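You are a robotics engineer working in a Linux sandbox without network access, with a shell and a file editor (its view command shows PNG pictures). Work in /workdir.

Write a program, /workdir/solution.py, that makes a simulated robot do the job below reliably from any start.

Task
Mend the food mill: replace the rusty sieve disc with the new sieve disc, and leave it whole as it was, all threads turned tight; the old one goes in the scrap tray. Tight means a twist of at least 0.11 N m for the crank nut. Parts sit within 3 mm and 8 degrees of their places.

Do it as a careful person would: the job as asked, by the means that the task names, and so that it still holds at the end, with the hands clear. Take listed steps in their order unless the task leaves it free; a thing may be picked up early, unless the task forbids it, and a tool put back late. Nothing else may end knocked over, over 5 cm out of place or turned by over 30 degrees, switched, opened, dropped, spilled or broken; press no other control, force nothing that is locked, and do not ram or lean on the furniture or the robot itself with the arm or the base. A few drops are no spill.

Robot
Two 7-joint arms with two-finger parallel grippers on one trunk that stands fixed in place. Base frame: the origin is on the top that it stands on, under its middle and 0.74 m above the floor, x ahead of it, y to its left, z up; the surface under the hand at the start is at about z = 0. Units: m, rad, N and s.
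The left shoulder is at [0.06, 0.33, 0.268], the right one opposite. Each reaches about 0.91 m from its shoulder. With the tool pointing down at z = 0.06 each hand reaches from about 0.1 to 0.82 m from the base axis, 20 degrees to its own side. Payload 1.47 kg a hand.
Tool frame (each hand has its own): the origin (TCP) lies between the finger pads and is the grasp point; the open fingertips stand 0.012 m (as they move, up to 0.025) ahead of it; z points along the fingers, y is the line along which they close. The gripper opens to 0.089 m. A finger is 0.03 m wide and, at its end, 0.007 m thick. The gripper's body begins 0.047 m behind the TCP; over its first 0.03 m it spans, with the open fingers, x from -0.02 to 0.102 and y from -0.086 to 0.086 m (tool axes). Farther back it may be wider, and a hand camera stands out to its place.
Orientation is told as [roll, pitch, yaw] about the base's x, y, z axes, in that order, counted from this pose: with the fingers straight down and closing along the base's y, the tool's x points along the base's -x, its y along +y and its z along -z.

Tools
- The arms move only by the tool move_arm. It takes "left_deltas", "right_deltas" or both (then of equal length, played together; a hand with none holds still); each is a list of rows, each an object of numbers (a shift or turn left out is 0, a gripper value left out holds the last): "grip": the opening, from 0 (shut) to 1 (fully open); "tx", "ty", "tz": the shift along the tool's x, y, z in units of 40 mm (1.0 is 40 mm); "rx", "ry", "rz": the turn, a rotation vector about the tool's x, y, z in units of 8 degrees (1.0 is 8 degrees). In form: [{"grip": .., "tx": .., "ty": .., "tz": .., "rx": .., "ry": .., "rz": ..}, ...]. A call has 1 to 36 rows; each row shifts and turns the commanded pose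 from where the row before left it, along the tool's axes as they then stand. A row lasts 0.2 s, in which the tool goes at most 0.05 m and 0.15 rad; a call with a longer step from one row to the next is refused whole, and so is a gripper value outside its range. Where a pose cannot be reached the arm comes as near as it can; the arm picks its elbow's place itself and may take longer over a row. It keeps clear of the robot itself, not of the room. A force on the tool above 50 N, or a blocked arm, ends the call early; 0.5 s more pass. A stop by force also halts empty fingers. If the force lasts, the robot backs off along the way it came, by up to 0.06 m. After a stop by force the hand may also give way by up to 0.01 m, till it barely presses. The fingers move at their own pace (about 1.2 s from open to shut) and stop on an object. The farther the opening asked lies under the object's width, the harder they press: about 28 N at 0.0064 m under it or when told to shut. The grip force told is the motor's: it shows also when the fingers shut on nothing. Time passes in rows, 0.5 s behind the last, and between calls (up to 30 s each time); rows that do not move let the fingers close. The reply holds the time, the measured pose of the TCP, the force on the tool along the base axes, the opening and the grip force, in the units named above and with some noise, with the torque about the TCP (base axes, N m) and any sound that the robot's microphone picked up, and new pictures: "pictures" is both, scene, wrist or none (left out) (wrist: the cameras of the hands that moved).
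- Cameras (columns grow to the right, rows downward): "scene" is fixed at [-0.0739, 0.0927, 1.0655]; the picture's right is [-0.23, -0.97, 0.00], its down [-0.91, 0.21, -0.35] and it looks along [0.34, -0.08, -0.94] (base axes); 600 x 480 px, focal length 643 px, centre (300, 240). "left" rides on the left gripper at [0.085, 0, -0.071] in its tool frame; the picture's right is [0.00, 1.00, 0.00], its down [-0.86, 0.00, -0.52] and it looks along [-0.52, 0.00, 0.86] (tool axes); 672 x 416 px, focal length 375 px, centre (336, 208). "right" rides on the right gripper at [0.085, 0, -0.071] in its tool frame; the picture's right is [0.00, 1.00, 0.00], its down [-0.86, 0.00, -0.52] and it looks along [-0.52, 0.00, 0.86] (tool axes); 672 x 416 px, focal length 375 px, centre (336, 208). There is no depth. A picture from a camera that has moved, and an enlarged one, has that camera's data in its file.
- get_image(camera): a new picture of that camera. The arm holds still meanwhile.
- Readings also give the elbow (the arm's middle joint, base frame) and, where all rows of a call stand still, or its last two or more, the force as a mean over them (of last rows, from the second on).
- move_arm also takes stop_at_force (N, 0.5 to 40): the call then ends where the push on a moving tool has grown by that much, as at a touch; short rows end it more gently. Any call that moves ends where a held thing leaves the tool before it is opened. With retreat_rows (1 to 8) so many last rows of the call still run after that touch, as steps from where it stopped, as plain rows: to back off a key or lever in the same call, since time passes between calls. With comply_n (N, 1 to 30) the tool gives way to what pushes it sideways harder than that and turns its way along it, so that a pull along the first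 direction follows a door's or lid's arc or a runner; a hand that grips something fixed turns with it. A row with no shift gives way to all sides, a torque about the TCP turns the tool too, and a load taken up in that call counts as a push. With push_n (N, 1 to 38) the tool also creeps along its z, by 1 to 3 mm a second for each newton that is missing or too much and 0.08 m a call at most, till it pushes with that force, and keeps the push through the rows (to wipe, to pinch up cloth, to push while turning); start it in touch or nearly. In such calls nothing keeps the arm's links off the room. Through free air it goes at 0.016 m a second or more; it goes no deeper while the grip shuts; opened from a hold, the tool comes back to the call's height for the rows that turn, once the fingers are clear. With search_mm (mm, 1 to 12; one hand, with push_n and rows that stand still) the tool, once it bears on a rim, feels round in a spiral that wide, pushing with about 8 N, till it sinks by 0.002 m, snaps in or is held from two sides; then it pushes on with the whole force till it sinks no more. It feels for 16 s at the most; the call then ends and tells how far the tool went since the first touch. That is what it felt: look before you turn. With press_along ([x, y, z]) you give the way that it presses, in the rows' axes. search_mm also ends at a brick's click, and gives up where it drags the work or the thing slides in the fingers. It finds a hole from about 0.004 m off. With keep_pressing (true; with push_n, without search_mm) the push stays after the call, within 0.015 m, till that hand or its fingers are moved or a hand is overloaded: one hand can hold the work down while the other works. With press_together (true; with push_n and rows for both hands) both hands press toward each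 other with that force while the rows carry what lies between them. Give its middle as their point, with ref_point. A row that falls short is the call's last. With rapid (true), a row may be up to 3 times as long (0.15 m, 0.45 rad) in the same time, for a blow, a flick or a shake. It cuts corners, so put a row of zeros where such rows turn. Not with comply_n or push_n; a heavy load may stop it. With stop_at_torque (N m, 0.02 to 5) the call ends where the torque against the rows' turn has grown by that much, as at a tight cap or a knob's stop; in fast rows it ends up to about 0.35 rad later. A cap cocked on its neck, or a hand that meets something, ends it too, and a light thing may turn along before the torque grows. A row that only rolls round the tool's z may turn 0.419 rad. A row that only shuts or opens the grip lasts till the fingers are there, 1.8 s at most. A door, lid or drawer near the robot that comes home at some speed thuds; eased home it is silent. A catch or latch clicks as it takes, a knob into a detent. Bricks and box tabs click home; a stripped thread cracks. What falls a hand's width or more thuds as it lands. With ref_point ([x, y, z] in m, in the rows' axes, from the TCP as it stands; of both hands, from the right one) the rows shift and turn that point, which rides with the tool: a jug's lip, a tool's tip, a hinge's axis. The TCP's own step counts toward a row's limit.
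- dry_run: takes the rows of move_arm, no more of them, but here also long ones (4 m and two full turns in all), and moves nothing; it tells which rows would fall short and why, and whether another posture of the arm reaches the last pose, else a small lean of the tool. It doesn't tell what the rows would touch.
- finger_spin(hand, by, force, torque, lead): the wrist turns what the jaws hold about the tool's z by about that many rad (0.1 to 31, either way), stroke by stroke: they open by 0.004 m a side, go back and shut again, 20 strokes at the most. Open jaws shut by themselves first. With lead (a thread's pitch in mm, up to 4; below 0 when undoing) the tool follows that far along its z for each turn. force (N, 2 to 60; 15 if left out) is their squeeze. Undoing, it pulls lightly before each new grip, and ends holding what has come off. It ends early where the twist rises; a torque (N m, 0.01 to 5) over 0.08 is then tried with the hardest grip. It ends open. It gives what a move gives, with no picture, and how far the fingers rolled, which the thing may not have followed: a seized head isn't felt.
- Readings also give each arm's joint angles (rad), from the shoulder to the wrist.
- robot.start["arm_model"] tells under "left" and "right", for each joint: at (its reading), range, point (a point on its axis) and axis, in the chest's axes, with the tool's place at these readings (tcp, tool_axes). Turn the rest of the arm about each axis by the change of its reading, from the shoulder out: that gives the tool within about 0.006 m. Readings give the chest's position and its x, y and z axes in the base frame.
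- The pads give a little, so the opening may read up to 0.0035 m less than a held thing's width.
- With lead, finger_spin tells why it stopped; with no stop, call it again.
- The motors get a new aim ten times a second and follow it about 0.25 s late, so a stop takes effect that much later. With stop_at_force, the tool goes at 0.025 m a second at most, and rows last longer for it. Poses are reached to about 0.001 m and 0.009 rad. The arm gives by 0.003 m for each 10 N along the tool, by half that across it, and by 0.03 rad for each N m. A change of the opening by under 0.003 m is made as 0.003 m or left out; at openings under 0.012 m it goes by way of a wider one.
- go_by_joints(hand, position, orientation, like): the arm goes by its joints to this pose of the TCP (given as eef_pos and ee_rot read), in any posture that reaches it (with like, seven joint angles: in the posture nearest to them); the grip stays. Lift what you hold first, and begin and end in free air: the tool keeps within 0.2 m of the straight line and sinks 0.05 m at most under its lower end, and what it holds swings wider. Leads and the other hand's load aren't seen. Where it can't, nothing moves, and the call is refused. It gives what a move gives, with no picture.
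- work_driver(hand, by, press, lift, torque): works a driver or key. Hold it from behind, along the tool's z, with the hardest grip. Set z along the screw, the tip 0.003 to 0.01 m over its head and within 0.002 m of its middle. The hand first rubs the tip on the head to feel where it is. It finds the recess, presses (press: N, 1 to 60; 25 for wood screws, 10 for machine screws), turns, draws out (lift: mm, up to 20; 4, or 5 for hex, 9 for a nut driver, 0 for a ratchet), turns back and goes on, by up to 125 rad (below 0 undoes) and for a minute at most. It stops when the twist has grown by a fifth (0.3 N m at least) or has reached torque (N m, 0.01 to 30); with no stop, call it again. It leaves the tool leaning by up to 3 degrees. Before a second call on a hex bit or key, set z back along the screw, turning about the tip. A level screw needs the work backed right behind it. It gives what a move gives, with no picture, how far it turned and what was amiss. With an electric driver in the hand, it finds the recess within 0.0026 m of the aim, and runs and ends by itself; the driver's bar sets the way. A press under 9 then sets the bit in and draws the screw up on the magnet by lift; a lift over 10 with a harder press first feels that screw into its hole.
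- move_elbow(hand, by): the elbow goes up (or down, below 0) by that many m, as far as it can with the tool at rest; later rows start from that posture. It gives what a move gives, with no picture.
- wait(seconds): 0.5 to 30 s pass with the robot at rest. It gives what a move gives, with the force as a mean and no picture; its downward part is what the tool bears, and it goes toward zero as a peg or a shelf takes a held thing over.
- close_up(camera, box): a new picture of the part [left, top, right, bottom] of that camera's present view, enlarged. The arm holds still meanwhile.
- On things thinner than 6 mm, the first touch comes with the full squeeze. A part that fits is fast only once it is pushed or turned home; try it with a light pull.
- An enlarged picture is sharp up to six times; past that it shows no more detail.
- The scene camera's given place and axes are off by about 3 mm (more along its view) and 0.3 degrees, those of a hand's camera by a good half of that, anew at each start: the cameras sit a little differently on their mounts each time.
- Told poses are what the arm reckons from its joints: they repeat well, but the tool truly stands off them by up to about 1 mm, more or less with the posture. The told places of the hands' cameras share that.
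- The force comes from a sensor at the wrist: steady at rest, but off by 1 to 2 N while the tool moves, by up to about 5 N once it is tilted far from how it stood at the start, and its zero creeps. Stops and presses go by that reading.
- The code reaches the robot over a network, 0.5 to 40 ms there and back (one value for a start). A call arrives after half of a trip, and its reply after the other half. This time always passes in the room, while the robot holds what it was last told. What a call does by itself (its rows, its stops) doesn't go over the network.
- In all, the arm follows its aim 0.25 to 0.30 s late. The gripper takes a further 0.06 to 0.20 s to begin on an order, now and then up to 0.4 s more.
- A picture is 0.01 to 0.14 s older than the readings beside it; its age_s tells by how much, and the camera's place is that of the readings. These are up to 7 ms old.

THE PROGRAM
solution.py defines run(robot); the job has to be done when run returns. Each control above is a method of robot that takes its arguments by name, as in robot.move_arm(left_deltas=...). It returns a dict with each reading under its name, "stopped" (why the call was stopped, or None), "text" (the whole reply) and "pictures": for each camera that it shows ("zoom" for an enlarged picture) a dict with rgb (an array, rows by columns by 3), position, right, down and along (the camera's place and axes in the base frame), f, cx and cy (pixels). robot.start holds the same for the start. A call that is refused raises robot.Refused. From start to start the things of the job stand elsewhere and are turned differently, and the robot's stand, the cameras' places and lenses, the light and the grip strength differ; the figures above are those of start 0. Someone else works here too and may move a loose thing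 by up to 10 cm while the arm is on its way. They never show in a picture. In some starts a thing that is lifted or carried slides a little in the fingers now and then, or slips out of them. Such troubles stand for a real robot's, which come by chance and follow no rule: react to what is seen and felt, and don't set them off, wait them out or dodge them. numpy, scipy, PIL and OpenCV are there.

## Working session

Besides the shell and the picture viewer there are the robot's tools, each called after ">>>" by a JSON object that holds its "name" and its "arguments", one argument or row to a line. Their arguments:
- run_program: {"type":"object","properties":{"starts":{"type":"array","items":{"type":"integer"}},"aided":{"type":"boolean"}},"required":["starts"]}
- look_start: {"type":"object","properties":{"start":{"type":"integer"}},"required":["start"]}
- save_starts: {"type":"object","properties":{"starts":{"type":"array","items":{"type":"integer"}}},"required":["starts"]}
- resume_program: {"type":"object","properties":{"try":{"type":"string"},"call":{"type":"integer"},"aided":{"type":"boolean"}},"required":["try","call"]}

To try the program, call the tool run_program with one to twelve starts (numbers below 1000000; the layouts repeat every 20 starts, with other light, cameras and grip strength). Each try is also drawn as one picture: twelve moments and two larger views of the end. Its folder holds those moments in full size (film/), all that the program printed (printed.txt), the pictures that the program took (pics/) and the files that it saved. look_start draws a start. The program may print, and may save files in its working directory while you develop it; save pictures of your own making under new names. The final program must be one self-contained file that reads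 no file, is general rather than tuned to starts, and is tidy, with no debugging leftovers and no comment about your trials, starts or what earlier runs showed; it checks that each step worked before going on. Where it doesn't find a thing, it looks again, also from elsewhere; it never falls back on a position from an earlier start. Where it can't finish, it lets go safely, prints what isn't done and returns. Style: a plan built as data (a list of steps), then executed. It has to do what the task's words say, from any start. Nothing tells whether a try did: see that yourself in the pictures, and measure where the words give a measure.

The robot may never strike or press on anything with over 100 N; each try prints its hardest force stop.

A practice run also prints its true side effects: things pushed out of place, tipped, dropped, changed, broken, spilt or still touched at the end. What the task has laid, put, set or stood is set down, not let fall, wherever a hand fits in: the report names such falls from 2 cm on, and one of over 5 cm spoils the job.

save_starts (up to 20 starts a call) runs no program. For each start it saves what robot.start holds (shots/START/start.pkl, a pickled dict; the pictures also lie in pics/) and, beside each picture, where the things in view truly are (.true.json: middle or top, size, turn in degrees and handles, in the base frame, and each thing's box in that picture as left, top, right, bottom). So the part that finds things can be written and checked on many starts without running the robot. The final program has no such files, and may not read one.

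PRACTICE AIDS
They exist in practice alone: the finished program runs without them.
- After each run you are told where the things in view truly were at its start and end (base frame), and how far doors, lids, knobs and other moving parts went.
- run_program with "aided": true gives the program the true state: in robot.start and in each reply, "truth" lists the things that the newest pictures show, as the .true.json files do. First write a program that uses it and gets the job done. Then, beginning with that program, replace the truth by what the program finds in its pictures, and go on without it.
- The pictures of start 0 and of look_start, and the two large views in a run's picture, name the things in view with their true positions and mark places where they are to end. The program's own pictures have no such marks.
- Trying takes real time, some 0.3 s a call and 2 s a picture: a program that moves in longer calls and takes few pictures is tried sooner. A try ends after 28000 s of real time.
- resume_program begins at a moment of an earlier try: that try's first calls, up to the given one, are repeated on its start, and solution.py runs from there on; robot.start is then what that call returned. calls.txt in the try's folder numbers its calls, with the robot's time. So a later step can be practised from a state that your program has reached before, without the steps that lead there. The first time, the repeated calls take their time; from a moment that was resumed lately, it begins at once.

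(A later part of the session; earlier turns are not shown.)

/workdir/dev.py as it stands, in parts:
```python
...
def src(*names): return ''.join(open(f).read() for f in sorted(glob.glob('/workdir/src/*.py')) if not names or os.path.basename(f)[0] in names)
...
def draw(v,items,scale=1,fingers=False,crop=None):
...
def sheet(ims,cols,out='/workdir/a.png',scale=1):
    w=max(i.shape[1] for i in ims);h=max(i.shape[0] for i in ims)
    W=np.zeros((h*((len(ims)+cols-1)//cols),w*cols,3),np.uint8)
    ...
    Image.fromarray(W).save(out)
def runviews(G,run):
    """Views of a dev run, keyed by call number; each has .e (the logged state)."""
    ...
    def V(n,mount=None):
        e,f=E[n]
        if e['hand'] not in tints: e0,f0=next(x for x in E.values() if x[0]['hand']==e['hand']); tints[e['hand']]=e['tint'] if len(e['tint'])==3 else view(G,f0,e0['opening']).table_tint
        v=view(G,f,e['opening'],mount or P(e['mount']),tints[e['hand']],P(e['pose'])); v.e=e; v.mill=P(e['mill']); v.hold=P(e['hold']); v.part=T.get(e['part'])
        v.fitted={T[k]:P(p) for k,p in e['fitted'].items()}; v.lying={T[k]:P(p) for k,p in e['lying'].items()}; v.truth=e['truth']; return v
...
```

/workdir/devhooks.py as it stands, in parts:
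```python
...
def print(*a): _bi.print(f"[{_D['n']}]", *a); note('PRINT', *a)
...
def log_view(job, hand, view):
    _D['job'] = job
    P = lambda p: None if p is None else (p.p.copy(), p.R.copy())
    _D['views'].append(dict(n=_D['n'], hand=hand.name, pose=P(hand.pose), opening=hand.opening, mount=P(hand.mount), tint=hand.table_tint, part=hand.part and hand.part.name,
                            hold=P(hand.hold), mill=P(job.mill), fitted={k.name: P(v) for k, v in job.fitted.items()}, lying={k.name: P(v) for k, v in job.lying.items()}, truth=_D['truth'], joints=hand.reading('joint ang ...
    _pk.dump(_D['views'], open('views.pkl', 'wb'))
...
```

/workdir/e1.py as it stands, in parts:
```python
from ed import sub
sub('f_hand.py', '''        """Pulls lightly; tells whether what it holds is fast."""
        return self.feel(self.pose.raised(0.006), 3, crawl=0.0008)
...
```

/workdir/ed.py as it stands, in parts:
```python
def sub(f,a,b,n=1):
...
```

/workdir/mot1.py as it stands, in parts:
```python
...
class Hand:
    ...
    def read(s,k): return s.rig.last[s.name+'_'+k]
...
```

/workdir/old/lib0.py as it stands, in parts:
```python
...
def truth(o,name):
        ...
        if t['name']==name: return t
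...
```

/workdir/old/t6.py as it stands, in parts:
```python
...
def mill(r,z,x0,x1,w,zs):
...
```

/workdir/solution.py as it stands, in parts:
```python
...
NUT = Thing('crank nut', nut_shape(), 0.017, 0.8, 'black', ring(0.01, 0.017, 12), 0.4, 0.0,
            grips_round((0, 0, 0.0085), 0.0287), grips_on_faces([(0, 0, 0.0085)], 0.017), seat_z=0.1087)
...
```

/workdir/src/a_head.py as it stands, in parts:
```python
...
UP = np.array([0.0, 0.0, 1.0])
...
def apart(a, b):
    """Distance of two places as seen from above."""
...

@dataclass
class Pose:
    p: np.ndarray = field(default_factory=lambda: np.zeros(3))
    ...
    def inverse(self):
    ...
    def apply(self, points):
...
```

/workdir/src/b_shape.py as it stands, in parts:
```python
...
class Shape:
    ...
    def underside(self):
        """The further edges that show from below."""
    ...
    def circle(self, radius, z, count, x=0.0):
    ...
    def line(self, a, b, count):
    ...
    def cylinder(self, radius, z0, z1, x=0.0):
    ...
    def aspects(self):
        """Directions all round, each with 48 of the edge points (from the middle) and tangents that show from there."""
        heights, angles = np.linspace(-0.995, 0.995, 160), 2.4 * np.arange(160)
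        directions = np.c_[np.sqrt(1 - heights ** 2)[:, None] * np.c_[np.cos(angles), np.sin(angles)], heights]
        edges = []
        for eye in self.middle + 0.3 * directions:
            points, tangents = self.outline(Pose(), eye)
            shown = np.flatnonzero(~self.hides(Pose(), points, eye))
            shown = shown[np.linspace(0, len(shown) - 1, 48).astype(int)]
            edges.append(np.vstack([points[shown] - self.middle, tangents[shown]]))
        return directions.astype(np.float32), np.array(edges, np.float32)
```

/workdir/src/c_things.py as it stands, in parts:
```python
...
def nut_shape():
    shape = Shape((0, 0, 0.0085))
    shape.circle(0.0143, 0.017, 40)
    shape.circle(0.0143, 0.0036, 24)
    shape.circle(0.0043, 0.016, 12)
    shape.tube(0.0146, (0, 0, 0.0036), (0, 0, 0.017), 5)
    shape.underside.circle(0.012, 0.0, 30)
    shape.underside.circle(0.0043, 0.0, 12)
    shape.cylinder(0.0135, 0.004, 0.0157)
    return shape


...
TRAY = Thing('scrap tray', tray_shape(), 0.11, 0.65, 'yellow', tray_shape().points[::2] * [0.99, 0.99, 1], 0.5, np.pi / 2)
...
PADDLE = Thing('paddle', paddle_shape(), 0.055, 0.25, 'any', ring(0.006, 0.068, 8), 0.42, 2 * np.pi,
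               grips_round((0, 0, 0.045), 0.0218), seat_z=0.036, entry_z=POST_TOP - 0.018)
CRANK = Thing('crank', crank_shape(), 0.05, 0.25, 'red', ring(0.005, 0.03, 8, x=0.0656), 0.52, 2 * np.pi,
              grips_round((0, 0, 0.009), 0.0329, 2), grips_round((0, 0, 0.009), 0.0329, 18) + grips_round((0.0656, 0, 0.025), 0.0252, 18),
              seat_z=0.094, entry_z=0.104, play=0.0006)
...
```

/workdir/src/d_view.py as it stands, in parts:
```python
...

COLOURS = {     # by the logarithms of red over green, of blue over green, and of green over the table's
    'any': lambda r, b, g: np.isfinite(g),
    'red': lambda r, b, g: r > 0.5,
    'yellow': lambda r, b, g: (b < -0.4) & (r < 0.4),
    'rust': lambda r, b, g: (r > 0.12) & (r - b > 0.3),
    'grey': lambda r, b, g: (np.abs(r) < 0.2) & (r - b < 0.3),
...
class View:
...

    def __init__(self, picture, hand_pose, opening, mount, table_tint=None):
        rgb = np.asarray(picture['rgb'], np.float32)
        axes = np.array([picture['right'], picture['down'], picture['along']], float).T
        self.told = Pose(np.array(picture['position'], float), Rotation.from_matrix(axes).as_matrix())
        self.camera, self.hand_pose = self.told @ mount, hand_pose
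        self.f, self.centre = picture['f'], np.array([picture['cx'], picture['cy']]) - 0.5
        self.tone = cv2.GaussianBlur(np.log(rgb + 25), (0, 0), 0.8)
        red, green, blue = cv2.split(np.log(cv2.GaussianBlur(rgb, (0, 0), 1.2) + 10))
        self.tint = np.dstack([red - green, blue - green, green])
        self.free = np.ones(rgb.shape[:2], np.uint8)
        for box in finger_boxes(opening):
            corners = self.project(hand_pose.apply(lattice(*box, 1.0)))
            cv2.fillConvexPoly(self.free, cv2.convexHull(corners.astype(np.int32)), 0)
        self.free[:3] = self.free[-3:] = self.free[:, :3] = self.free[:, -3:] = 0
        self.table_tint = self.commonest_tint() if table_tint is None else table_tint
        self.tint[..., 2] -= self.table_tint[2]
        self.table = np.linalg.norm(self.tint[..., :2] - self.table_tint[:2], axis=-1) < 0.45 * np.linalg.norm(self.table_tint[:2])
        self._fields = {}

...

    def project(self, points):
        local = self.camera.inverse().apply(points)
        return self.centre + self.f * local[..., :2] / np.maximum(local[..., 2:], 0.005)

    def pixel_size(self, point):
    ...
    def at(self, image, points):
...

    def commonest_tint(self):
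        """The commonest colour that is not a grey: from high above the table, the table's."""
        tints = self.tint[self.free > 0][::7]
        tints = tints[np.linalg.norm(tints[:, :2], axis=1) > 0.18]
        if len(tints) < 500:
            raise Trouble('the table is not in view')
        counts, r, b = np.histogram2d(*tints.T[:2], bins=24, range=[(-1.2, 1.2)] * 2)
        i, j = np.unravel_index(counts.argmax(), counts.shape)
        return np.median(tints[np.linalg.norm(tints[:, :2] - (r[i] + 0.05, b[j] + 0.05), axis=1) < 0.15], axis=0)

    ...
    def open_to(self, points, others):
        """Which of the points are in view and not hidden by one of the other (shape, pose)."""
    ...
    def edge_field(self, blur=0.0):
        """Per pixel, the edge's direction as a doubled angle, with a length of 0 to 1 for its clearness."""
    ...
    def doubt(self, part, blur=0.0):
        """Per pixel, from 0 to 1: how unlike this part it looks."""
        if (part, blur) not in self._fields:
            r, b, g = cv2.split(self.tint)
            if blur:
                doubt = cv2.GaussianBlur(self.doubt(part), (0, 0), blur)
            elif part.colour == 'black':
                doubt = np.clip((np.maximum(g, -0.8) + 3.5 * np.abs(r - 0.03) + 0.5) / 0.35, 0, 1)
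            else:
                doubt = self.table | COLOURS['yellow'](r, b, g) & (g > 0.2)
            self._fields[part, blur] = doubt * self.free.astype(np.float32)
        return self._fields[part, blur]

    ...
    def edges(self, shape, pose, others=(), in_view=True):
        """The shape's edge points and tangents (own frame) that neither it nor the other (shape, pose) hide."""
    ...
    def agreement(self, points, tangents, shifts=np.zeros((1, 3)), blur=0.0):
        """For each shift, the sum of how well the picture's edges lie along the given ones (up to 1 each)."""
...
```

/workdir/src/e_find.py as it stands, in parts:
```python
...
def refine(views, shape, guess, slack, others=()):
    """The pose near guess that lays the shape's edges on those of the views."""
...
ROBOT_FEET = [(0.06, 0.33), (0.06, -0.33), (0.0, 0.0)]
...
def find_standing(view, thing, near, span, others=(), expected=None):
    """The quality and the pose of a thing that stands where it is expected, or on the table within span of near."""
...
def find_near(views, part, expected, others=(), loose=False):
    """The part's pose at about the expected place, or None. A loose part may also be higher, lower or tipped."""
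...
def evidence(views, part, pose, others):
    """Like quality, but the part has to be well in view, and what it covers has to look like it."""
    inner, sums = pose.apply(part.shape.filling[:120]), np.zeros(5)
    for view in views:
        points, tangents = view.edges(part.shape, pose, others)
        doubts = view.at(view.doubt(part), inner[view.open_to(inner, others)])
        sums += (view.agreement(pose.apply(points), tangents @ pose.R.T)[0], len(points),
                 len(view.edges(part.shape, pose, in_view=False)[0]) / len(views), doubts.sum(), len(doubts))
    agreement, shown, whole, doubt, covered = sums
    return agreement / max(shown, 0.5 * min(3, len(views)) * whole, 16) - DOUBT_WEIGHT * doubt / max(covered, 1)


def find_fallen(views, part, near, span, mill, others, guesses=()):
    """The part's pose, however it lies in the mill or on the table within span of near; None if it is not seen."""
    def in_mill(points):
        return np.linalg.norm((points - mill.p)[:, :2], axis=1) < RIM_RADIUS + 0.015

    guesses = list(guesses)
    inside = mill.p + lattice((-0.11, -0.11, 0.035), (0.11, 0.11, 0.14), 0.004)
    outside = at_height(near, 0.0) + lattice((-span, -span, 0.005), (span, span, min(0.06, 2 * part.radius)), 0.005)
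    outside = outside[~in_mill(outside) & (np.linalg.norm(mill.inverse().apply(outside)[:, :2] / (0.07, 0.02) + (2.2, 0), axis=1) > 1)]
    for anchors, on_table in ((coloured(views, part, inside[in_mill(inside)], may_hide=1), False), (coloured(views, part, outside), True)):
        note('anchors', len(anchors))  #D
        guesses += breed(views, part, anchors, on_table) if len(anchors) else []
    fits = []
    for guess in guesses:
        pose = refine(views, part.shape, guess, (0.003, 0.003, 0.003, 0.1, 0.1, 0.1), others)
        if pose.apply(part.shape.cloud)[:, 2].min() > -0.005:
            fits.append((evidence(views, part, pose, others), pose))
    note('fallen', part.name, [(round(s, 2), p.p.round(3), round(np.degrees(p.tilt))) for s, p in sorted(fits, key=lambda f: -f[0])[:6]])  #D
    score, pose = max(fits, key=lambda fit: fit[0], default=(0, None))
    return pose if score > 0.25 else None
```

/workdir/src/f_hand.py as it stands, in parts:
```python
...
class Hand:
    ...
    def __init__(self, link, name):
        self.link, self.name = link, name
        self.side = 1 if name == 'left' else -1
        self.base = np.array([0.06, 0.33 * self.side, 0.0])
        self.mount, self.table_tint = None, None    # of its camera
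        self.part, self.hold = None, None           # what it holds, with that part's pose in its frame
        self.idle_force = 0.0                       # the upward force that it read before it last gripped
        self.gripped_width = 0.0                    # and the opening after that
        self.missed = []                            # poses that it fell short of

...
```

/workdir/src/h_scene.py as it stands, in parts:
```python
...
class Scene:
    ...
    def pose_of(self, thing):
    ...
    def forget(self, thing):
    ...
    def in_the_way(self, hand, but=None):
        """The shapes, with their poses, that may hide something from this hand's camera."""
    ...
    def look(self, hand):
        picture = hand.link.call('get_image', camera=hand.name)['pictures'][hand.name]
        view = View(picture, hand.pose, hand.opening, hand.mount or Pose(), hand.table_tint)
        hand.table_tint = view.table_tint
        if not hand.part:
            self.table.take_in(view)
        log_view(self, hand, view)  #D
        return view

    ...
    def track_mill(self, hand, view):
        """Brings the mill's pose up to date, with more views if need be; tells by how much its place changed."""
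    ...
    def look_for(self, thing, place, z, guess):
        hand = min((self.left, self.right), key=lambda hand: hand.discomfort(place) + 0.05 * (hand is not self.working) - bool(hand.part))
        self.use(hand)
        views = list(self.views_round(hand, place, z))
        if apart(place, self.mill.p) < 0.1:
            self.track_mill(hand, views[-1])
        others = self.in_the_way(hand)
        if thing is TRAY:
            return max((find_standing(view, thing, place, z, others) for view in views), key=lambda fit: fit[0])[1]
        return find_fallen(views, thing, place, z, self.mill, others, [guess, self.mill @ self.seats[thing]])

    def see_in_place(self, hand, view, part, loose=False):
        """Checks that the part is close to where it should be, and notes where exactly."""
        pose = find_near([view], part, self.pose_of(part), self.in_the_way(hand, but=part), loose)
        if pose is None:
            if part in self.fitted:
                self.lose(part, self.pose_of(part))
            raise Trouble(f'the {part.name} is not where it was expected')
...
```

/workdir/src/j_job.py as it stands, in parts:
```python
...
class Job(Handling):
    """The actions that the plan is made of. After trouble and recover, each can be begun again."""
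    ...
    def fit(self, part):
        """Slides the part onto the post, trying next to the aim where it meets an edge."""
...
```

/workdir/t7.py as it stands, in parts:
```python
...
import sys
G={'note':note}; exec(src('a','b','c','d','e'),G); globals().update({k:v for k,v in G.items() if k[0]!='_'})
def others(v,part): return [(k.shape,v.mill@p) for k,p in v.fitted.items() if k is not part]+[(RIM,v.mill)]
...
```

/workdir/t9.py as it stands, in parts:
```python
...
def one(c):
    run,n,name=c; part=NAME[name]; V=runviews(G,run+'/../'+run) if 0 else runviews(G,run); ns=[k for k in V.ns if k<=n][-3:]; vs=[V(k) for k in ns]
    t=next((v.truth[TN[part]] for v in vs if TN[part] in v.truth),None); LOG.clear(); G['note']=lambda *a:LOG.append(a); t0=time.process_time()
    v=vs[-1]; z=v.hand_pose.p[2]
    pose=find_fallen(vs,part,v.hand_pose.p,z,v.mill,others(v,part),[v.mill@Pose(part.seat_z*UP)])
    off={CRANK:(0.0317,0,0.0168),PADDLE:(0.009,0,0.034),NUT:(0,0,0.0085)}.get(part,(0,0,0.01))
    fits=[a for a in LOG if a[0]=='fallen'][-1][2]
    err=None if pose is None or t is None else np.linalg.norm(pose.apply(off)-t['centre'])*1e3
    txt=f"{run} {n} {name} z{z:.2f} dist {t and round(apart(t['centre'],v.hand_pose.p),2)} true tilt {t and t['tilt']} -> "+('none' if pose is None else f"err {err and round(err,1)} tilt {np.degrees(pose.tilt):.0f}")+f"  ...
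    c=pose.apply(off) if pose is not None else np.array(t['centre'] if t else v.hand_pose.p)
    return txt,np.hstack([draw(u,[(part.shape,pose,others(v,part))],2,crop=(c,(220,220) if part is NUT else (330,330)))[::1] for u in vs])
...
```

View /workdir/a.png

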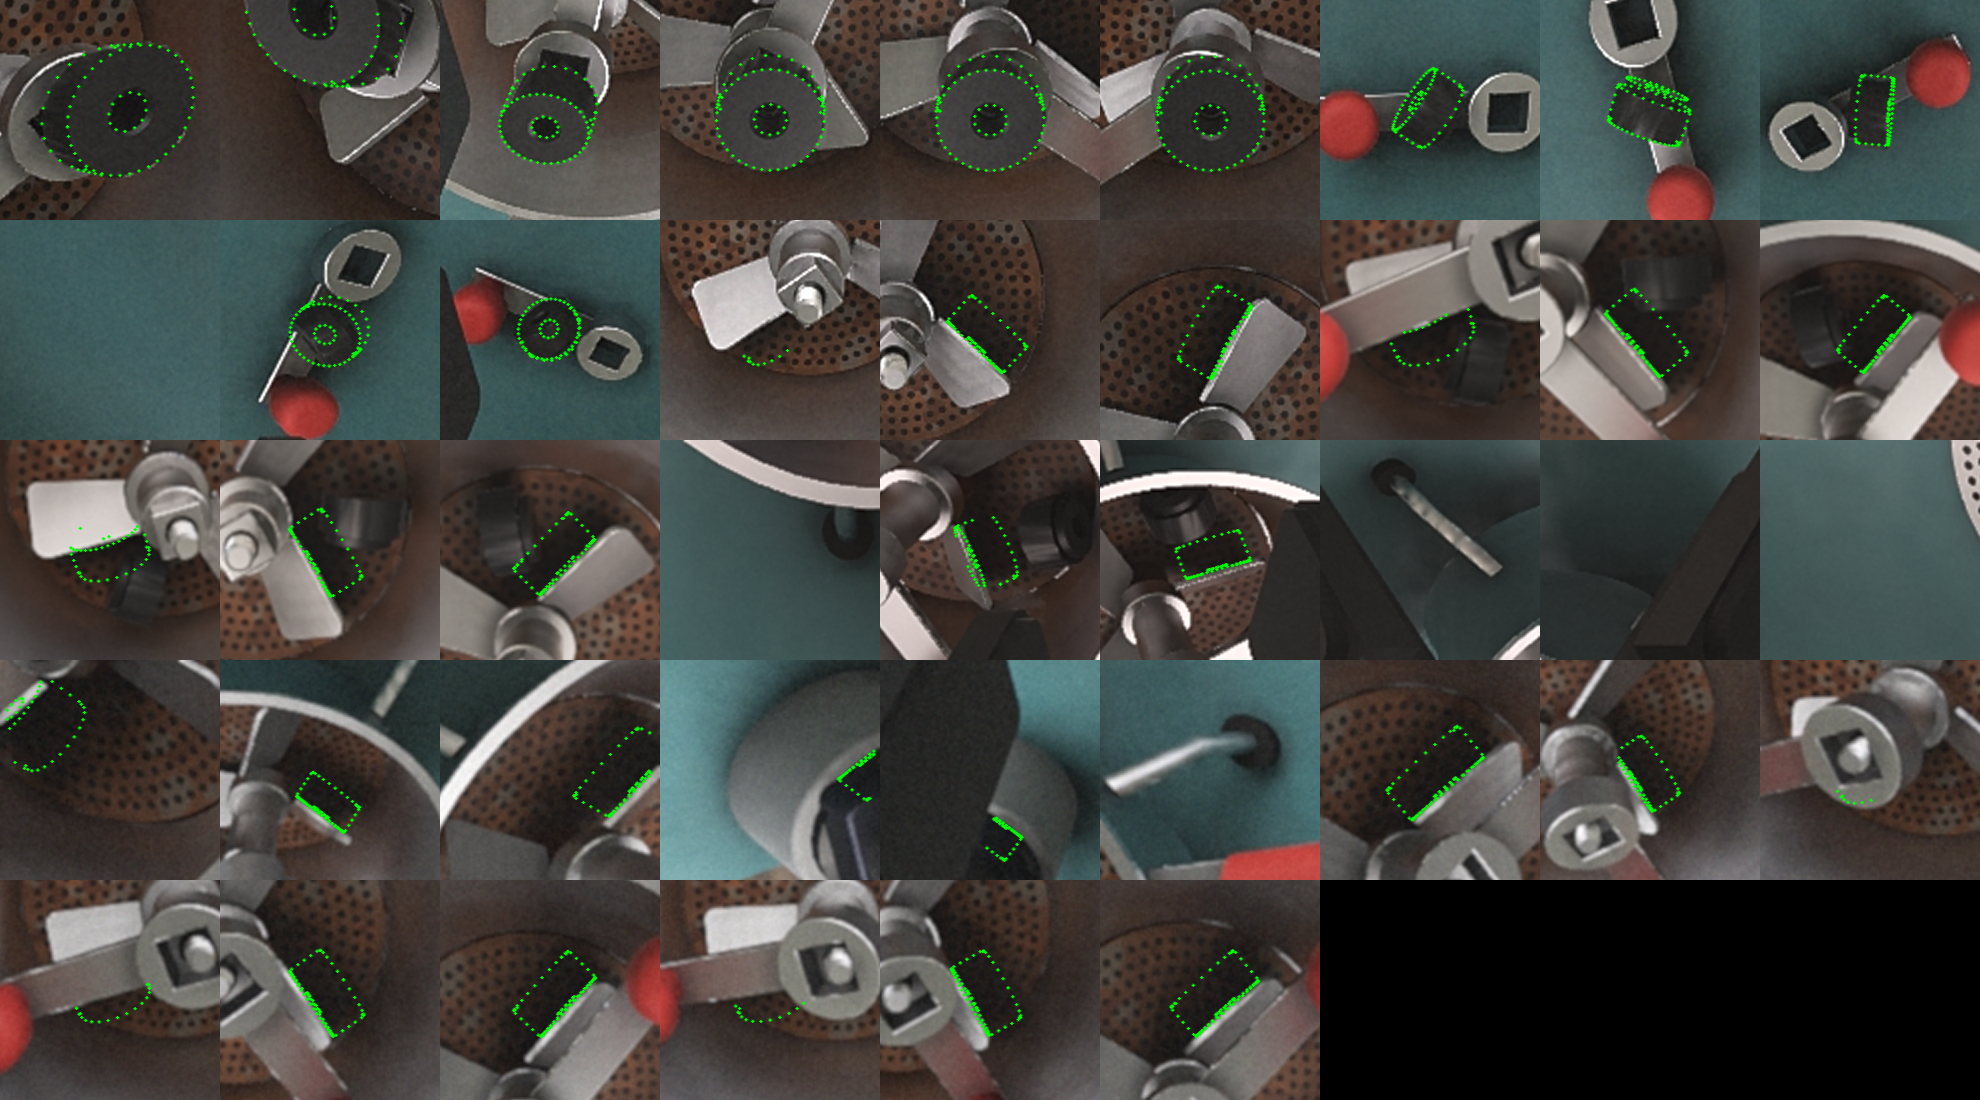

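```bash
cd /workdir && cat > e2.py <<'EOF'
from ed import sub
sub('b_shape.py', '''            shown = shown[np.linspace(0, len(shown) - 1, 48).astype(int)]
''', '''            shown = shown[spread_out(np.cross(points[shown], (eye - self.middle)), 48)]
''')
sub('a_head.py', '''@dataclass
class Pose:''', '''def spread_out(points, count):
    """The indices of so many of the points, each as far as can be from those before it."""
    chosen, gaps = [], np.full(len(points), np.inf)
    for _ in range(count):
        chosen.append(gaps.argmax())
        gaps = np.minimum(gaps, np.linalg.norm(points - points[chosen[-1]], axis=1))
    return chosen


@dataclass
class Pose:''')
sub('d_view.py', '''    def project(self, points):''', '''    def without(self, others):
        """The view without the edges that the other (shape, pose) account for."""
        view, field = copy.copy(self), self.edge_field().copy()
        for shape, pose in others:
            points, tangents = self.edges(shape, pose, others)
            for a, b in zip(*(self.project(pose.apply(points + way * tangents)).round().astype(int) for way in (-0.003, 0.003))):
                cv2.line(field, a.tolist(), b.tolist(), (0, 0), 4)
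        view._fields = {0.0: field}
        return view

    def project(self, points):''')
sub('e_find.py', '''        points, tangents = view.edges(part.shape, pose, others)
        doubts = view.at(view.doubt(part), inner[view.open_to(inner, others)])
        sums += (view.agreement(pose.apply(points), tangents @ pose.R.T)[0], len(points),
                 len(view.edges(part.shape, pose, in_view=False)[0]) / len(views), doubts.sum(), len(doubts))
''', '''        points, tangents = view.edges(part.shape, pose, in_view=False)
        points, tangents = pose.apply(points), tangents @ pose.R.T
        single = np.unique(view.project(points) // (0.003 / view.pixel_size(pose.p)), axis=0, return_index=True)[1]
        shown = single[view.open_to(points[single], others)]
        doubts = view.at(view.doubt(part), inner[view.open_to(inner, others)])
        sums += view.agreement(points[shown], tangents[shown])[0], len(shown), len(single) / len(views), doubts.sum(), len(doubts)
''')
sub('e_find.py', '''    guesses = list(guesses)
    inside =''', '''    guesses, whole_views, views = list(guesses), views, [view.without(others) for view in views]
    inside =''')
sub('e_find.py', '''refine(views, part.shape, guess, (0.003, 0.003, 0.003, 0.1, 0.1, 0.1), others)''', '''refine(whole_views, part.shape, guess, (0.003, 0.003, 0.003, 0.1, 0.1, 0.1), others)''')
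sub('e_find.py', '''    for anchors, on_table in (''', '''    outside = outside[np.linalg.norm(outside[:, None, :2] - ROBOT_FEET, axis=2).min(axis=1) > 0.075]
    for anchors, on_table in (''')
EOF
python3 e2.py && sed -i 's/^def others(v,part): .*/def others(v,part): return [(k.shape,v.mill@p) for k,p in v.fitted.items() if k is not part]+[(k.shape,p) for k,p in v.lying.items() if k is not part]+[(RIM,v.mill)]/' t7.py && export OMP_NUM_THREADS=1 OPENBLAS_NUM_THREADS=1 && python3 t9.py 034 max=5
```

```text
0 034_start12 81 crank nut z0.24 dist 0.13 true tilt 0 -> err 0.4 tilt 1 | [1448, 9] 3s 0.45@(0.4, -0.045, 0.117)/1 0.07@(0.4, -0.045, 0.109)/1 -0.1@(0.555, -0.073, 0.007)/49
1 034_start12 87 crank nut z0.24 dist 0.0 true tilt 0 -> err 83.1 tilt 81 | [2514, 11] 4s 0.31@(0.431, -0.076, 0.05)/81 0.3@(0.43, -0.077, 0.046)/80 0.26@(0.43, -0.074, 0.045)/80
2 034_start12 121 crank nut z0.24 dist 0.05 true tilt 90 -> err 1.5 tilt 92 | [71, 182] 4s 0.31@(0.459, -0.321, 0.017)/92 0.29@(0.44, -0.315, 0.016)/86 0.27@(0.441, -0.315, 0.015)/80
3 034_start12 127 crank nut z0.24 dist 0.19 true tilt 90 -> err 5.6 tilt 90 | [1141, 254] 5s 0.39@(0.461, -0.324, 0.014)/90 0.36@(0.46, -0.32, 0.019)/92 0.35@(0.46, -0.322, 0.017)/91
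4 034_start12 147 crank nut z0.24 dist 0.27 true tilt 90 -> err 233.9 tilt 82 | [892, 12] 4s 0.29@(0.423, -0.088, 0.037)/82 0.28@(0.425, -0.082, 0.057)/85 0.26@(0.424, -0.09, 0.045)/83
5 034_start18 83 crank nut z0.24 dist 0.06 true tilt 90 -> err 33.7 tilt 75 | [2853, 6] 4s 0.34@(0.39, -0.007, 0.025)/75 0.33@(0.394, -0.004, 0.039)/75 0.32@(0.392, -0.009, 0.036)/74
6 034_start18 120 crank nut z0.24 dist 0.04 true tilt 90 -> none | [2221, 1] 4s 0.16@(0.395, -0.009, 0.028)/83 0.13@(0.399, 0.0, 0.055)/85 0.11@(0.396, -0.012, 0.039)/83
7 034_start20 83 crank nut z0.24 dist 0.14 true tilt 90 -> err 29.9 tilt 51 | [1285, 14] 4s 0.29@(0.213, -0.074, 0.042)/51 0.29@(0.211, -0.072, 0.038)/49 0.27@(0.207, -0.073, 0.035)/49
8 034_start20 89 crank nut z0.24 dist 0.39 true tilt 90 -> none | [0, 8] 1s 0.0@(0.219, -0.04, 0.109)/0 -0.52@(0.352, -0.276, 0.01)/91 -0.53@(0.331, -0.28, 0.024)/100
9 034_start21 87 crank nut z0.24 dist 0.1 true tilt 90 -> err 291.2 tilt 50 | [2480, 97] 5s 0.33@(0.224, -0.089, 0.035)/50 0.31@(0.224, -0.096, 0.033)/49 0.3@(0.227, -0.094, 0.037)/50
10 034_start21 93 crank nut z0.24 dist 0.12 true tilt 90 -> err 1.8 tilt 92 | [23, 138] 4s 0.42@(0.352, 0.165, 0.015)/92 0.39@(0.353, 0.164, 0.012)/91 0.0@(0.204, -0.065, 0.109)/0
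11 034_start21 121 crank nut z0.24 dist 0.2 true tilt 90 -> err 289.1 tilt 77 | [1216, 139] 5s 0.32@(0.235, -0.089, 0.05)/77 0.3@(0.234, -0.088, 0.044)/76 0.3@(0.232, -0.096, 0.033)/75
12 034_start21 127 crank nut z0.24 dist 0.3 true tilt 90 -> err 296.0 tilt 81 | [1678, 5] 4s 0.32@(0.235, -0.099, 0.034)/81 0.31@(0.34, 0.178, 0.016)/85 0.27@(0.236, -0.096, 0.046)/83
13 034_start21 140 crank nut z0.24 dist 0.28 true tilt 90 -> err 3.2 tilt 83 | [1517, 64] 4s 0.33@(0.342, 0.18, 0.013)/83 0.29@(0.342, 0.18, 0.015)/86 0.22@(0.235, -0.1, 0.05)/82
```

```bash
cd /workdir && cat > t8.py <<'EOF'
from t7 import *
ims=[]
for run,ns in (('034_start18',(81,83,118,120)),('034_start20',(81,94))):
    V=runviews(G,run)
    for n in ns:
        v=V(n); t=v.truth['crank nut']; c=np.array(t['centre']); rgb=v.rgb
        u=v.without(others(v,NUT)); f=u.edge_field()
        col=[]
        hsv=np.dstack([(np.arctan2(f[...,1],f[...,0])/np.pi*90+90).astype(np.uint8),np.full(f.shape[:2],255,np.uint8),(np.hypot(f[...,0],f[...,1])*255).astype(np.uint8)])
        for im in (np.clip(rgb*2.5,0,255).astype(np.uint8),np.dstack([(255*(1-v.doubt(NUT))).astype(np.uint8)]*3),cv2.cvtColor(hsv,cv2.COLOR_HSV2RGB)):
            v.rgb=im; col.append(draw(v,[],3,crop=(c,(330,330))))
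        ims.append(np.vstack(col))
sheet(ims,6)
EOF
python3 t8.py
```

```text
(no output)
```

View /workdir/a.png

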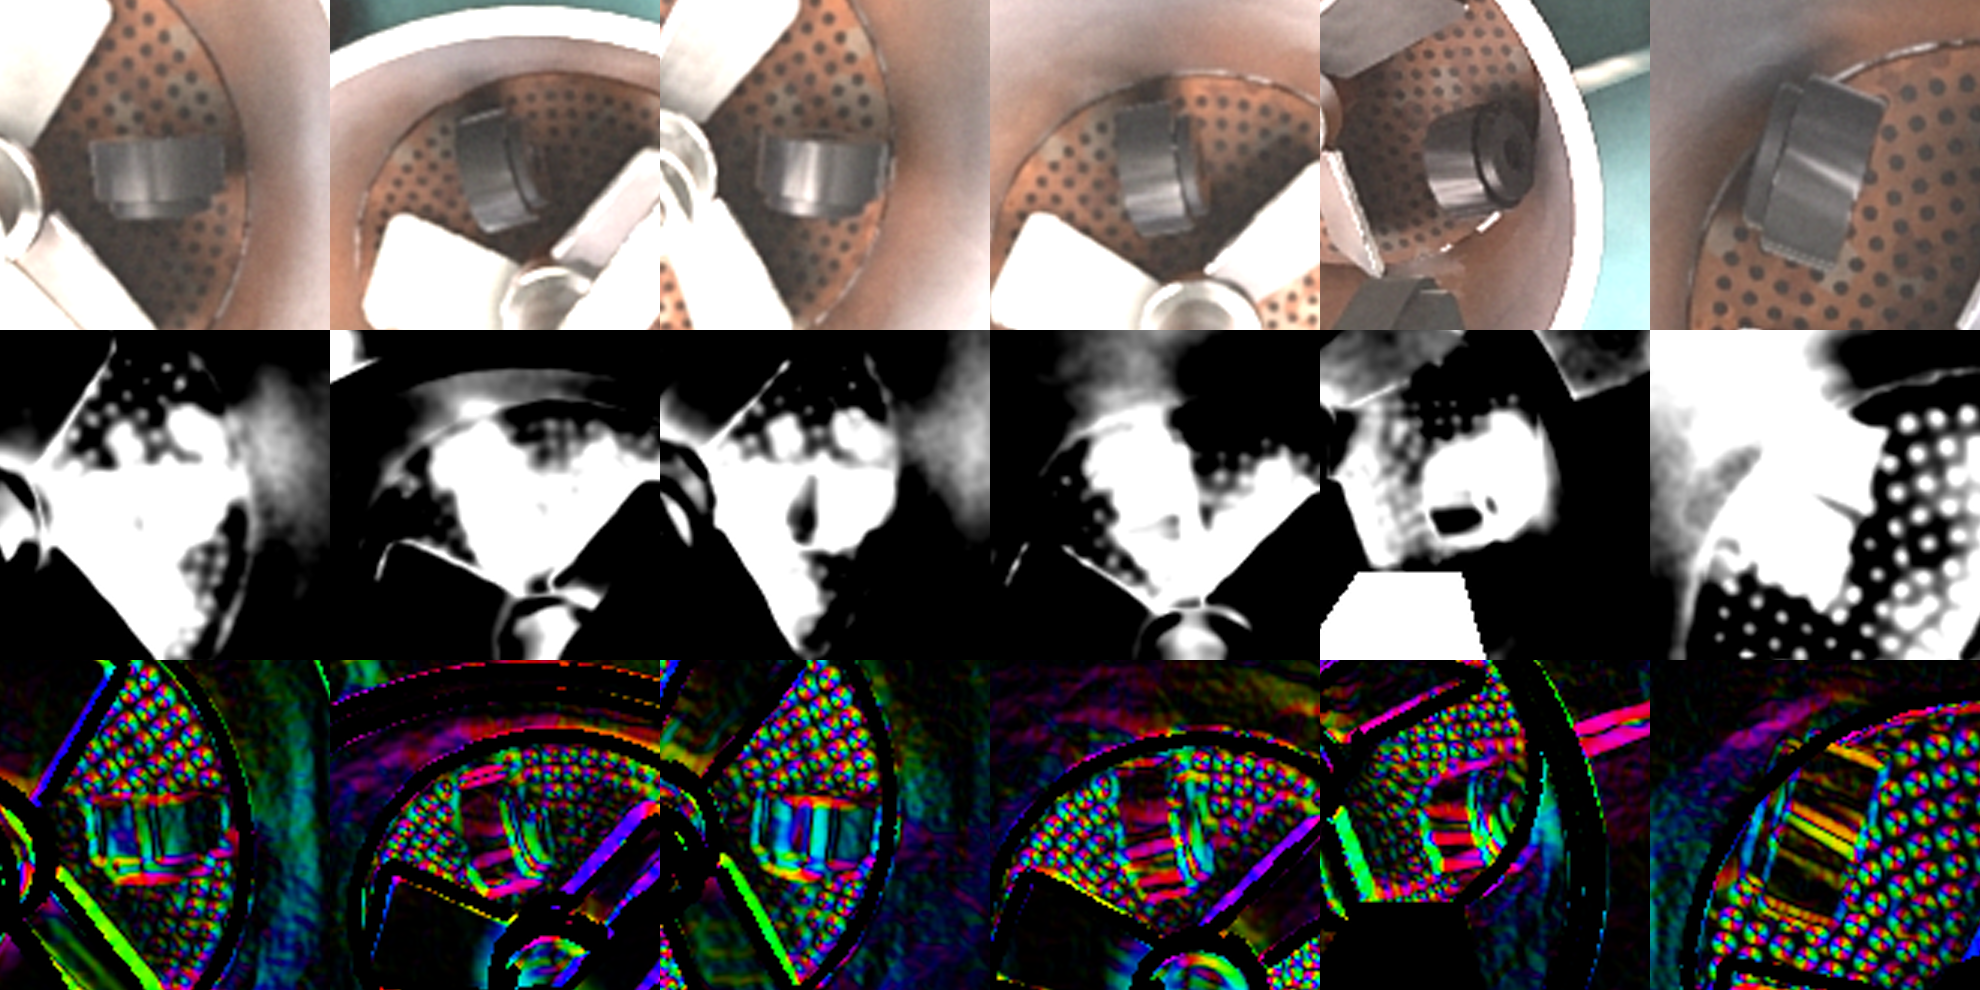

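```bash
cd /workdir && cat > t8.py <<'EOF'
from t7 import *
def stat(v,mask):
    s=cv2.GaussianBlur(v.rgb.astype(np.float32),(0,0),1.2)[mask]; L=np.log(s+2); r=L[:,0]-L[:,1]; b=L[:,2]-L[:,1]
    return f"g{np.median(s[:,1]):4.0f} r{np.median(r):+.2f}±{r.std():.2f} b{np.median(b):+.2f}"
def disc(v,c,R):
    m=np.zeros(v.free.shape,np.uint8); cv2.circle(m,v.project(np.array(c)).astype(int).tolist(),int(R/v.pixel_size(np.array(c))),1,-1); return (m*v.free)>0
for run,ns,f in (('034_start12',(85,87,119,121),(0.431,-0.076,0.045)),('034_start18',(81,83,118,120,88),(0.394,-0.004,0.039)),('034_start20',(81,83,92,94,96),(0.211,-0.072,0.038)),('034_start21',(85,93,138,140),(0.235,-0.089,0.05))):
    V=runviews(G,run)
    for n in ns:
        v=V(n); c=v.truth['crank nut']['centre']; fm=cv2.erode(1-v.free,np.ones((25,25),np.uint8))>0
        o=[stat(v,m) if m.any() else '-' for m in (fm,disc(v,c,0.007),disc(v,f,0.006),v.table)]
        print(run,n,'finger',o[0],'| nut',o[1],'| shadow',o[2],'| table',o[3])
EOF
python3 t8.py
```

```text
034_start12 85 finger g  43 r-0.01±0.12 b-0.04 | nut g  50 r+0.02±0.02 b-0.02 | shadow g  32 r+0.21±0.03 b-0.13 | table g 106 r-0.34±0.05 b+0.01
034_start12 87 finger g  45 r+0.02±0.13 b-0.03 | nut g  39 r+0.03±0.01 b-0.03 | shadow g  44 r+0.03±0.01 b-0.02 | table g  95 r-0.37±0.03 b+0.01
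034_start12 119 finger g  46 r-0.01±0.10 b-0.04 | nut g  46 r+0.02±0.01 b-0.03 | shadow - | table g 102 r-0.32±0.04 b+0.00
034_start12 121 finger g  37 r-0.01±0.11 b-0.04 | nut g  39 r+0.02±0.02 b-0.03 | shadow g  96 r+0.07±0.09 b-0.08 | table g  86 r-0.33±0.05 b+0.00
034_start18 81 finger g  50 r-0.00±0.13 b-0.05 | nut g  45 r+0.04±0.01 b-0.03 | shadow g  38 r+0.05±0.02 b-0.04 | table g 121 r-0.37±0.06 b-0.02
034_start18 83 finger g  42 r-0.00±0.12 b-0.04 | nut g  34 r+0.04±0.01 b-0.04 | shadow g  24 r+0.12±0.02 b-0.06 | table g 122 r-0.32±0.05 b-0.02
034_start18 118 finger g  50 r-0.00±0.13 b-0.04 | nut g  52 r+0.05±0.01 b-0.03 | shadow g  53 r+0.06±0.02 b-0.02 | table g 133 r-0.34±0.06 b-0.02
034_start18 120 finger g  46 r+0.00±0.12 b-0.05 | nut g  50 r+0.04±0.01 b-0.03 | shadow g  34 r+0.18±0.03 b-0.10 | table g 134 r-0.32±0.05 b-0.01
034_start18 88 finger g  51 r+0.00±0.12 b-0.03 | nut g  35 r+0.03±0.02 b-0.03 | shadow g  27 r+0.10±0.04 b-0.05 | table g 131 r-0.29±0.04 b-0.01
034_start20 81 finger g  38 r+0.05±0.13 b-0.04 | nut g  34 r+0.09±0.01 b-0.02 | shadow g  26 r+0.19±0.02 b-0.07 | table g  84 r-0.29±0.04 b-0.01
034_start20 83 finger g  38 r+0.06±0.12 b-0.04 | nut g  34 r+0.09±0.01 b-0.01 | shadow g  69 r+0.08±0.02 b-0.01 | table g  96 r-0.27±0.04 b-0.00
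034_start20 92 finger g  50 r+0.02±0.17 b-0.01 | nut g  40 r+0.04±0.03 b-0.01 | shadow g 127 r+0.03±0.00 b-0.02 | table g  92 r-0.37±0.03 b+0.00
034_start20 94 finger g  45 r+0.01±0.16 b-0.02 | nut g  44 r+0.03±0.01 b-0.01 | shadow g  31 r+0.19±0.05 b-0.10 | table g  89 r-0.33±0.04 b+0.00
034_start20 96 finger g  48 r+0.02±0.09 b-0.03 | nut g  43 r+0.03±0.01 b-0.01 | shadow g  37 r+0.16±0.03 b-0.08 | table g 111 r-0.33±0.04 b+0.01
034_start21 85 finger g  41 r-0.01±0.13 b-0.02 | nut g  48 r+0.01±0.02 b-0.01 | shadow g  26 r+0.11±0.02 b-0.07 | table g 112 r-0.35±0.05 b+0.01
034_start21 93 finger g  41 r-0.00±0.15 b-0.01 | nut g  44 r-0.00±0.02 b-0.00 | shadow - | table g 104 r-0.40±0.04 b+0.01
034_start21 138 finger g  39 r-0.01±0.12 b-0.02 | nut - | shadow g  31 r+0.22±0.05 b-0.12 | table g  93 r-0.38±0.05 b+0.01
034_start21 140 finger g  39 r-0.01±0.12 b-0.02 | nut g  48 r+0.01±0.03 b-0.00 | shadow g  33 r+0.22±0.02 b-0.13 | table g 108 r-0.36±0.05 b+0.01
```

```bash
cd /workdir && cat > e2.py <<'EOF'
from ed import sub
sub('c_things.py', '''    shape.underside.circle(0.012, 0.0, 30)
''', '''    shape.circle(0.012, 0.0, 24)
''')
sub('c_things.py', '''    shape.cylinder(0.0135, 0.004, 0.0157)
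''', '''    shape.cylinder(0.0135, 0.004, 0.0157)
    shape.cylinder(0.0115, 0.0004, 0.004)
''')
sub('d_view.py', '''# by the logarithms of red over green, of blue over green, and of green over the table's''', '''# by the tint: the logarithms of red over green, of blue over green, and of green over the table's''')
sub('d_view.py', '''opening, mount, table_tint=None):''', '''opening, mount, palette=None):''')
sub('d_view.py', '''        self.table_tint = self.commonest_tint() if table_tint is None else table_tint
        self.tint[..., 2] -= self.table_tint[2]
        self.table = np.linalg.norm(self.tint[..., :2] - self.table_tint[:2], axis=-1) < 0.45 * np.linalg.norm(self.table_tint[:2])
''', '''        grey, table = self.palette = palette or self.own_palette()
        self.table = np.linalg.norm(self.tint[..., :2] - table[:2], axis=-1) < 0.45 * np.linalg.norm(table[:2] - grey)
        self.tint -= np.r_[grey, table[2]].astype(np.float32)
''')
sub('d_view.py', '''    def commonest_tint(self):
        """The commonest colour that is not a grey: from high above the table, the table's."""
        tints = self.tint[self.free > 0][::7]
        tints = tints[np.linalg.norm(tints[:, :2], axis=1) > 0.18]''', '''    def own_palette(self):
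        """The tint of the fingers, which are grey, and the commonest other one: from high above the table, the table's."""
        grey = np.median(self.tint[(self.free == 0) & ~COLOURS['red'](*cv2.split(self.tint))][:, :2], axis=0)
        tints = self.tint[self.free > 0][::7]
        tints = tints[np.linalg.norm(tints[:, :2] - grey, axis=1) > 0.18]''')
sub('d_view.py', '''        return np.median(tints[np.linalg.norm(tints[:, :2] - (r[i]''', '''        return grey, np.median(tints[np.linalg.norm(tints[:, :2] - (r[i]''')
sub('d_view.py', '''[(self.free == 0) & ~COLOURS['red'](*cv2.split(self.tint))]''', '''[cv2.erode(1 - self.free, np.ones((25, 25), np.uint8)) > 0]''')
sub('d_view.py', '''                doubt = np.clip((np.maximum(g, -0.8) + 3.5 * np.abs(r - 0.03) + 0.5) / 0.35, 0, 1)
''', '''                doubt = np.clip(np.interp(r - b, (-0.2, -0.1, 0.04, 0.1), (1, 0, 0, 1)) + np.interp(g, (-0.6, -0.25), (0, 1)), 0, 1)
''')
sub('d_view.py', '''doubt * self.free.astype(np.float32)''', '''(doubt * self.free).astype(np.float32)''')
sub('h_scene.py', '''hand.mount or Pose(), hand.table_tint)
        hand.table_tint = view.table_tint
''', '''hand.mount or Pose(), hand.palette)
        hand.palette = view.palette
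''')
sub('f_hand.py', '''self.mount, self.table_tint = None, None    #''', '''self.mount, self.palette = None, None       #''')
sub('h_scene.py', '''        if apart(place, self.mill.p) < 0.1:
            self.track_mill(hand, views[-1])
        others = self.in_the_way(hand)
        if thing is TRAY:
            return max((find_standing(view, thing, place, z, others) for view in views), key=lambda fit: fit[0])[1]
        return find_fallen(''', '''        if apart(place, self.mill.p) < 0.1:
            self.track_mill(hand, views[-1])
        return self.make_out(hand, views, thing, place, z, guess)

    def make_out(self, hand, views, thing, place, z, guess):
        for part in (CRANK, PADDLE):        # a knock may have turned them
            if part in self.fitted and apart(place, self.mill.p) < 0.3:
                pose = find_near(views, part, self.pose_of(part), self.in_the_way(hand, but=part), loose=part is CRANK)
                self.fitted[part] = self.mill.inverse() @ pose if pose else self.fitted[part]
        others = self.in_the_way(hand) + [(other.shape, pose) for other, pose in self.lying.items()]
        if thing is TRAY:
            return max((find_standing(view, thing, place, z, others) for view in views), key=lambda fit: fit[0])[1]
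        return find_fallen(''')
EOF
python3 e2.py && sed -i "s/tint=hand.table_tint/tint=hand.palette/; s/joints=hand.reading('joint angles')/joints=hand.reading('joint angles'), lost={k.name: P(v) for k, v in job.lost.items()}/" devhooks.py && python3 - <<'EOF'
s=open('/workdir/dev.py').read()
s=s.replace("e['tint'] if len(e['tint'])==3 else view(G,f0,e0['opening']).table_tint","e['tint'] if isinstance(e['tint'],tuple) else view(G,f0,e0['opening']).palette")
open('/workdir/dev.py','w').write(s)
s=open('/workdir/t7.py').read().replace("exec(src('a','b','c','d','e'),G)","G.update(compare=lambda *a:0); exec(src(),G)")
open('/workdir/t7.py','w').write(s)
s=open('/workdir/t9.py').read()
s=s.replace("""    pose=find_fallen(vs,part,v.hand_pose.p,z,v.mill,others(v,part),[v.mill@Pose(part.seat_z*UP)])
""","""    job=Job(type('R',(),dict(start={}))); job.mill,job.fitted,job.lying=v.mill,v.fitted,v.lying; job.forget(part)
    pose=job.make_out(job.right,vs,part,v.hand_pose.p,z,v.mill@Pose(part.seat_z*UP))
""")
open('/workdir/t9.py','w').write(s)
EOF
export OMP_NUM_THREADS=1 OPENBLAS_NUM_THREADS=1 && python3 t9.py 034 max=5
```

```text
0 034_start12 81 crank nut z0.24 dist 0.13 true tilt 0 -> err 0.5 tilt 1 | [786, 14] 9s 0.35@(0.399, -0.045, 0.117)/1 0.34@(0.4, -0.045, 0.117)/2 0.33@(0.4, -0.045, 0.117)/0
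1 034_start12 87 crank nut z0.24 dist 0.0 true tilt 0 -> none | [967, 1] 8s 0.12@(0.4, -0.045, 0.117)/1 0.11@(0.4, -0.046, 0.117)/4 0.11@(0.398, -0.046, 0.117)/6
2 034_start12 121 crank nut z0.24 dist 0.05 true tilt 90 -> err 1.0 tilt 91 | [74, 206] 11s 0.37@(0.459, -0.321, 0.018)/91 0.23@(0.443, -0.315, 0.016)/90 0.2@(0.44, -0.315, 0.018)/83
3 034_start12 127 crank nut z0.24 dist 0.19 true tilt 90 -> err 2.9 tilt 91 | [97, 263] 12s 0.41@(0.46, -0.322, 0.017)/91 -0.27@(0.498, -0.062, 0.077)/90 -0.34@(0.503, -0.068, 0.024)/91
4 034_start12 147 crank nut z0.24 dist 0.27 true tilt 90 -> none | [67, 1] 8s -0.29@(0.549, 0.059, 0.009)/72 -0.31@(0.548, 0.055, 0.01)/73 -0.32@(0.549, 0.07, 0.013)/72
5 034_start18 83 crank nut z0.24 dist 0.06 true tilt 90 -> err 3.6 tilt 91 | [948, 3] 4s 0.28@(0.398, -0.004, 0.048)/91 0.21@(0.399, -0.002, 0.046)/79 0.19@(0.399, -0.004, 0.049)/82
6 034_start18 120 crank nut z0.24 dist 0.04 true tilt 90 -> none | [795, 1] 4s 0.2@(0.399, -0.004, 0.048)/84 0.19@(0.399, -0.005, 0.048)/91 0.14@(0.399, -0.004, 0.05)/83
7 034_start20 83 crank nut z0.24 dist 0.14 true tilt 90 -> err 2.0 tilt 91 | [837, 15] 5s 0.4@(0.236, -0.095, 0.048)/91 0.37@(0.222, -0.082, 0.047)/86 0.37@(0.237, -0.095, 0.049)/91
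8 034_start20 89 crank nut z0.24 dist 0.39 true tilt 90 -> none | [0, 8] 2s 0.0@(0.219, -0.04, 0.109)/0 0.0@(0.219, -0.04, 0.109)/0 -0.51@(0.335, -0.279, 0.019)/93
9 034_start21 87 crank nut z0.24 dist 0.1 true tilt 90 -> none | [254, 86] 10s 0.16@(0.345, 0.169, 0.004)/26 0.15@(0.344, 0.17, 0.002)/24 0.12@(0.342, 0.171, 0.005)/26
10 034_start21 93 crank nut z0.24 dist 0.12 true tilt 90 -> err 2.9 tilt 91 | [13, 169] 10s 0.48@(0.353, 0.164, 0.012)/91 0.48@(0.352, 0.164, 0.014)/92 0.0@(0.204, -0.065, 0.109)/0
11 034_start21 121 crank nut z0.24 dist 0.2 true tilt 90 -> none | [130, 101] 6s 0.18@(0.354, 0.171, 0.004)/36 0.18@(0.352, 0.168, 0.008)/32 0.17@(0.354, 0.171, 0.004)/50
12 034_start21 127 crank nut z0.24 dist 0.3 true tilt 90 -> err 2.2 tilt 92 | [138, 5] 5s 0.31@(0.352, 0.163, 0.016)/92 0.28@(0.341, 0.178, 0.018)/89 0.25@(0.345, 0.173, 0.013)/47
13 034_start21 140 crank nut z0.24 dist 0.28 true tilt 90 -> err 1.3 tilt 90 | [112, 87] 6s 0.27@(0.352, 0.164, 0.014)/90 0.27@(0.342, 0.181, 0.012)/83 0.26@(0.352, 0.163, 0.016)/93
```

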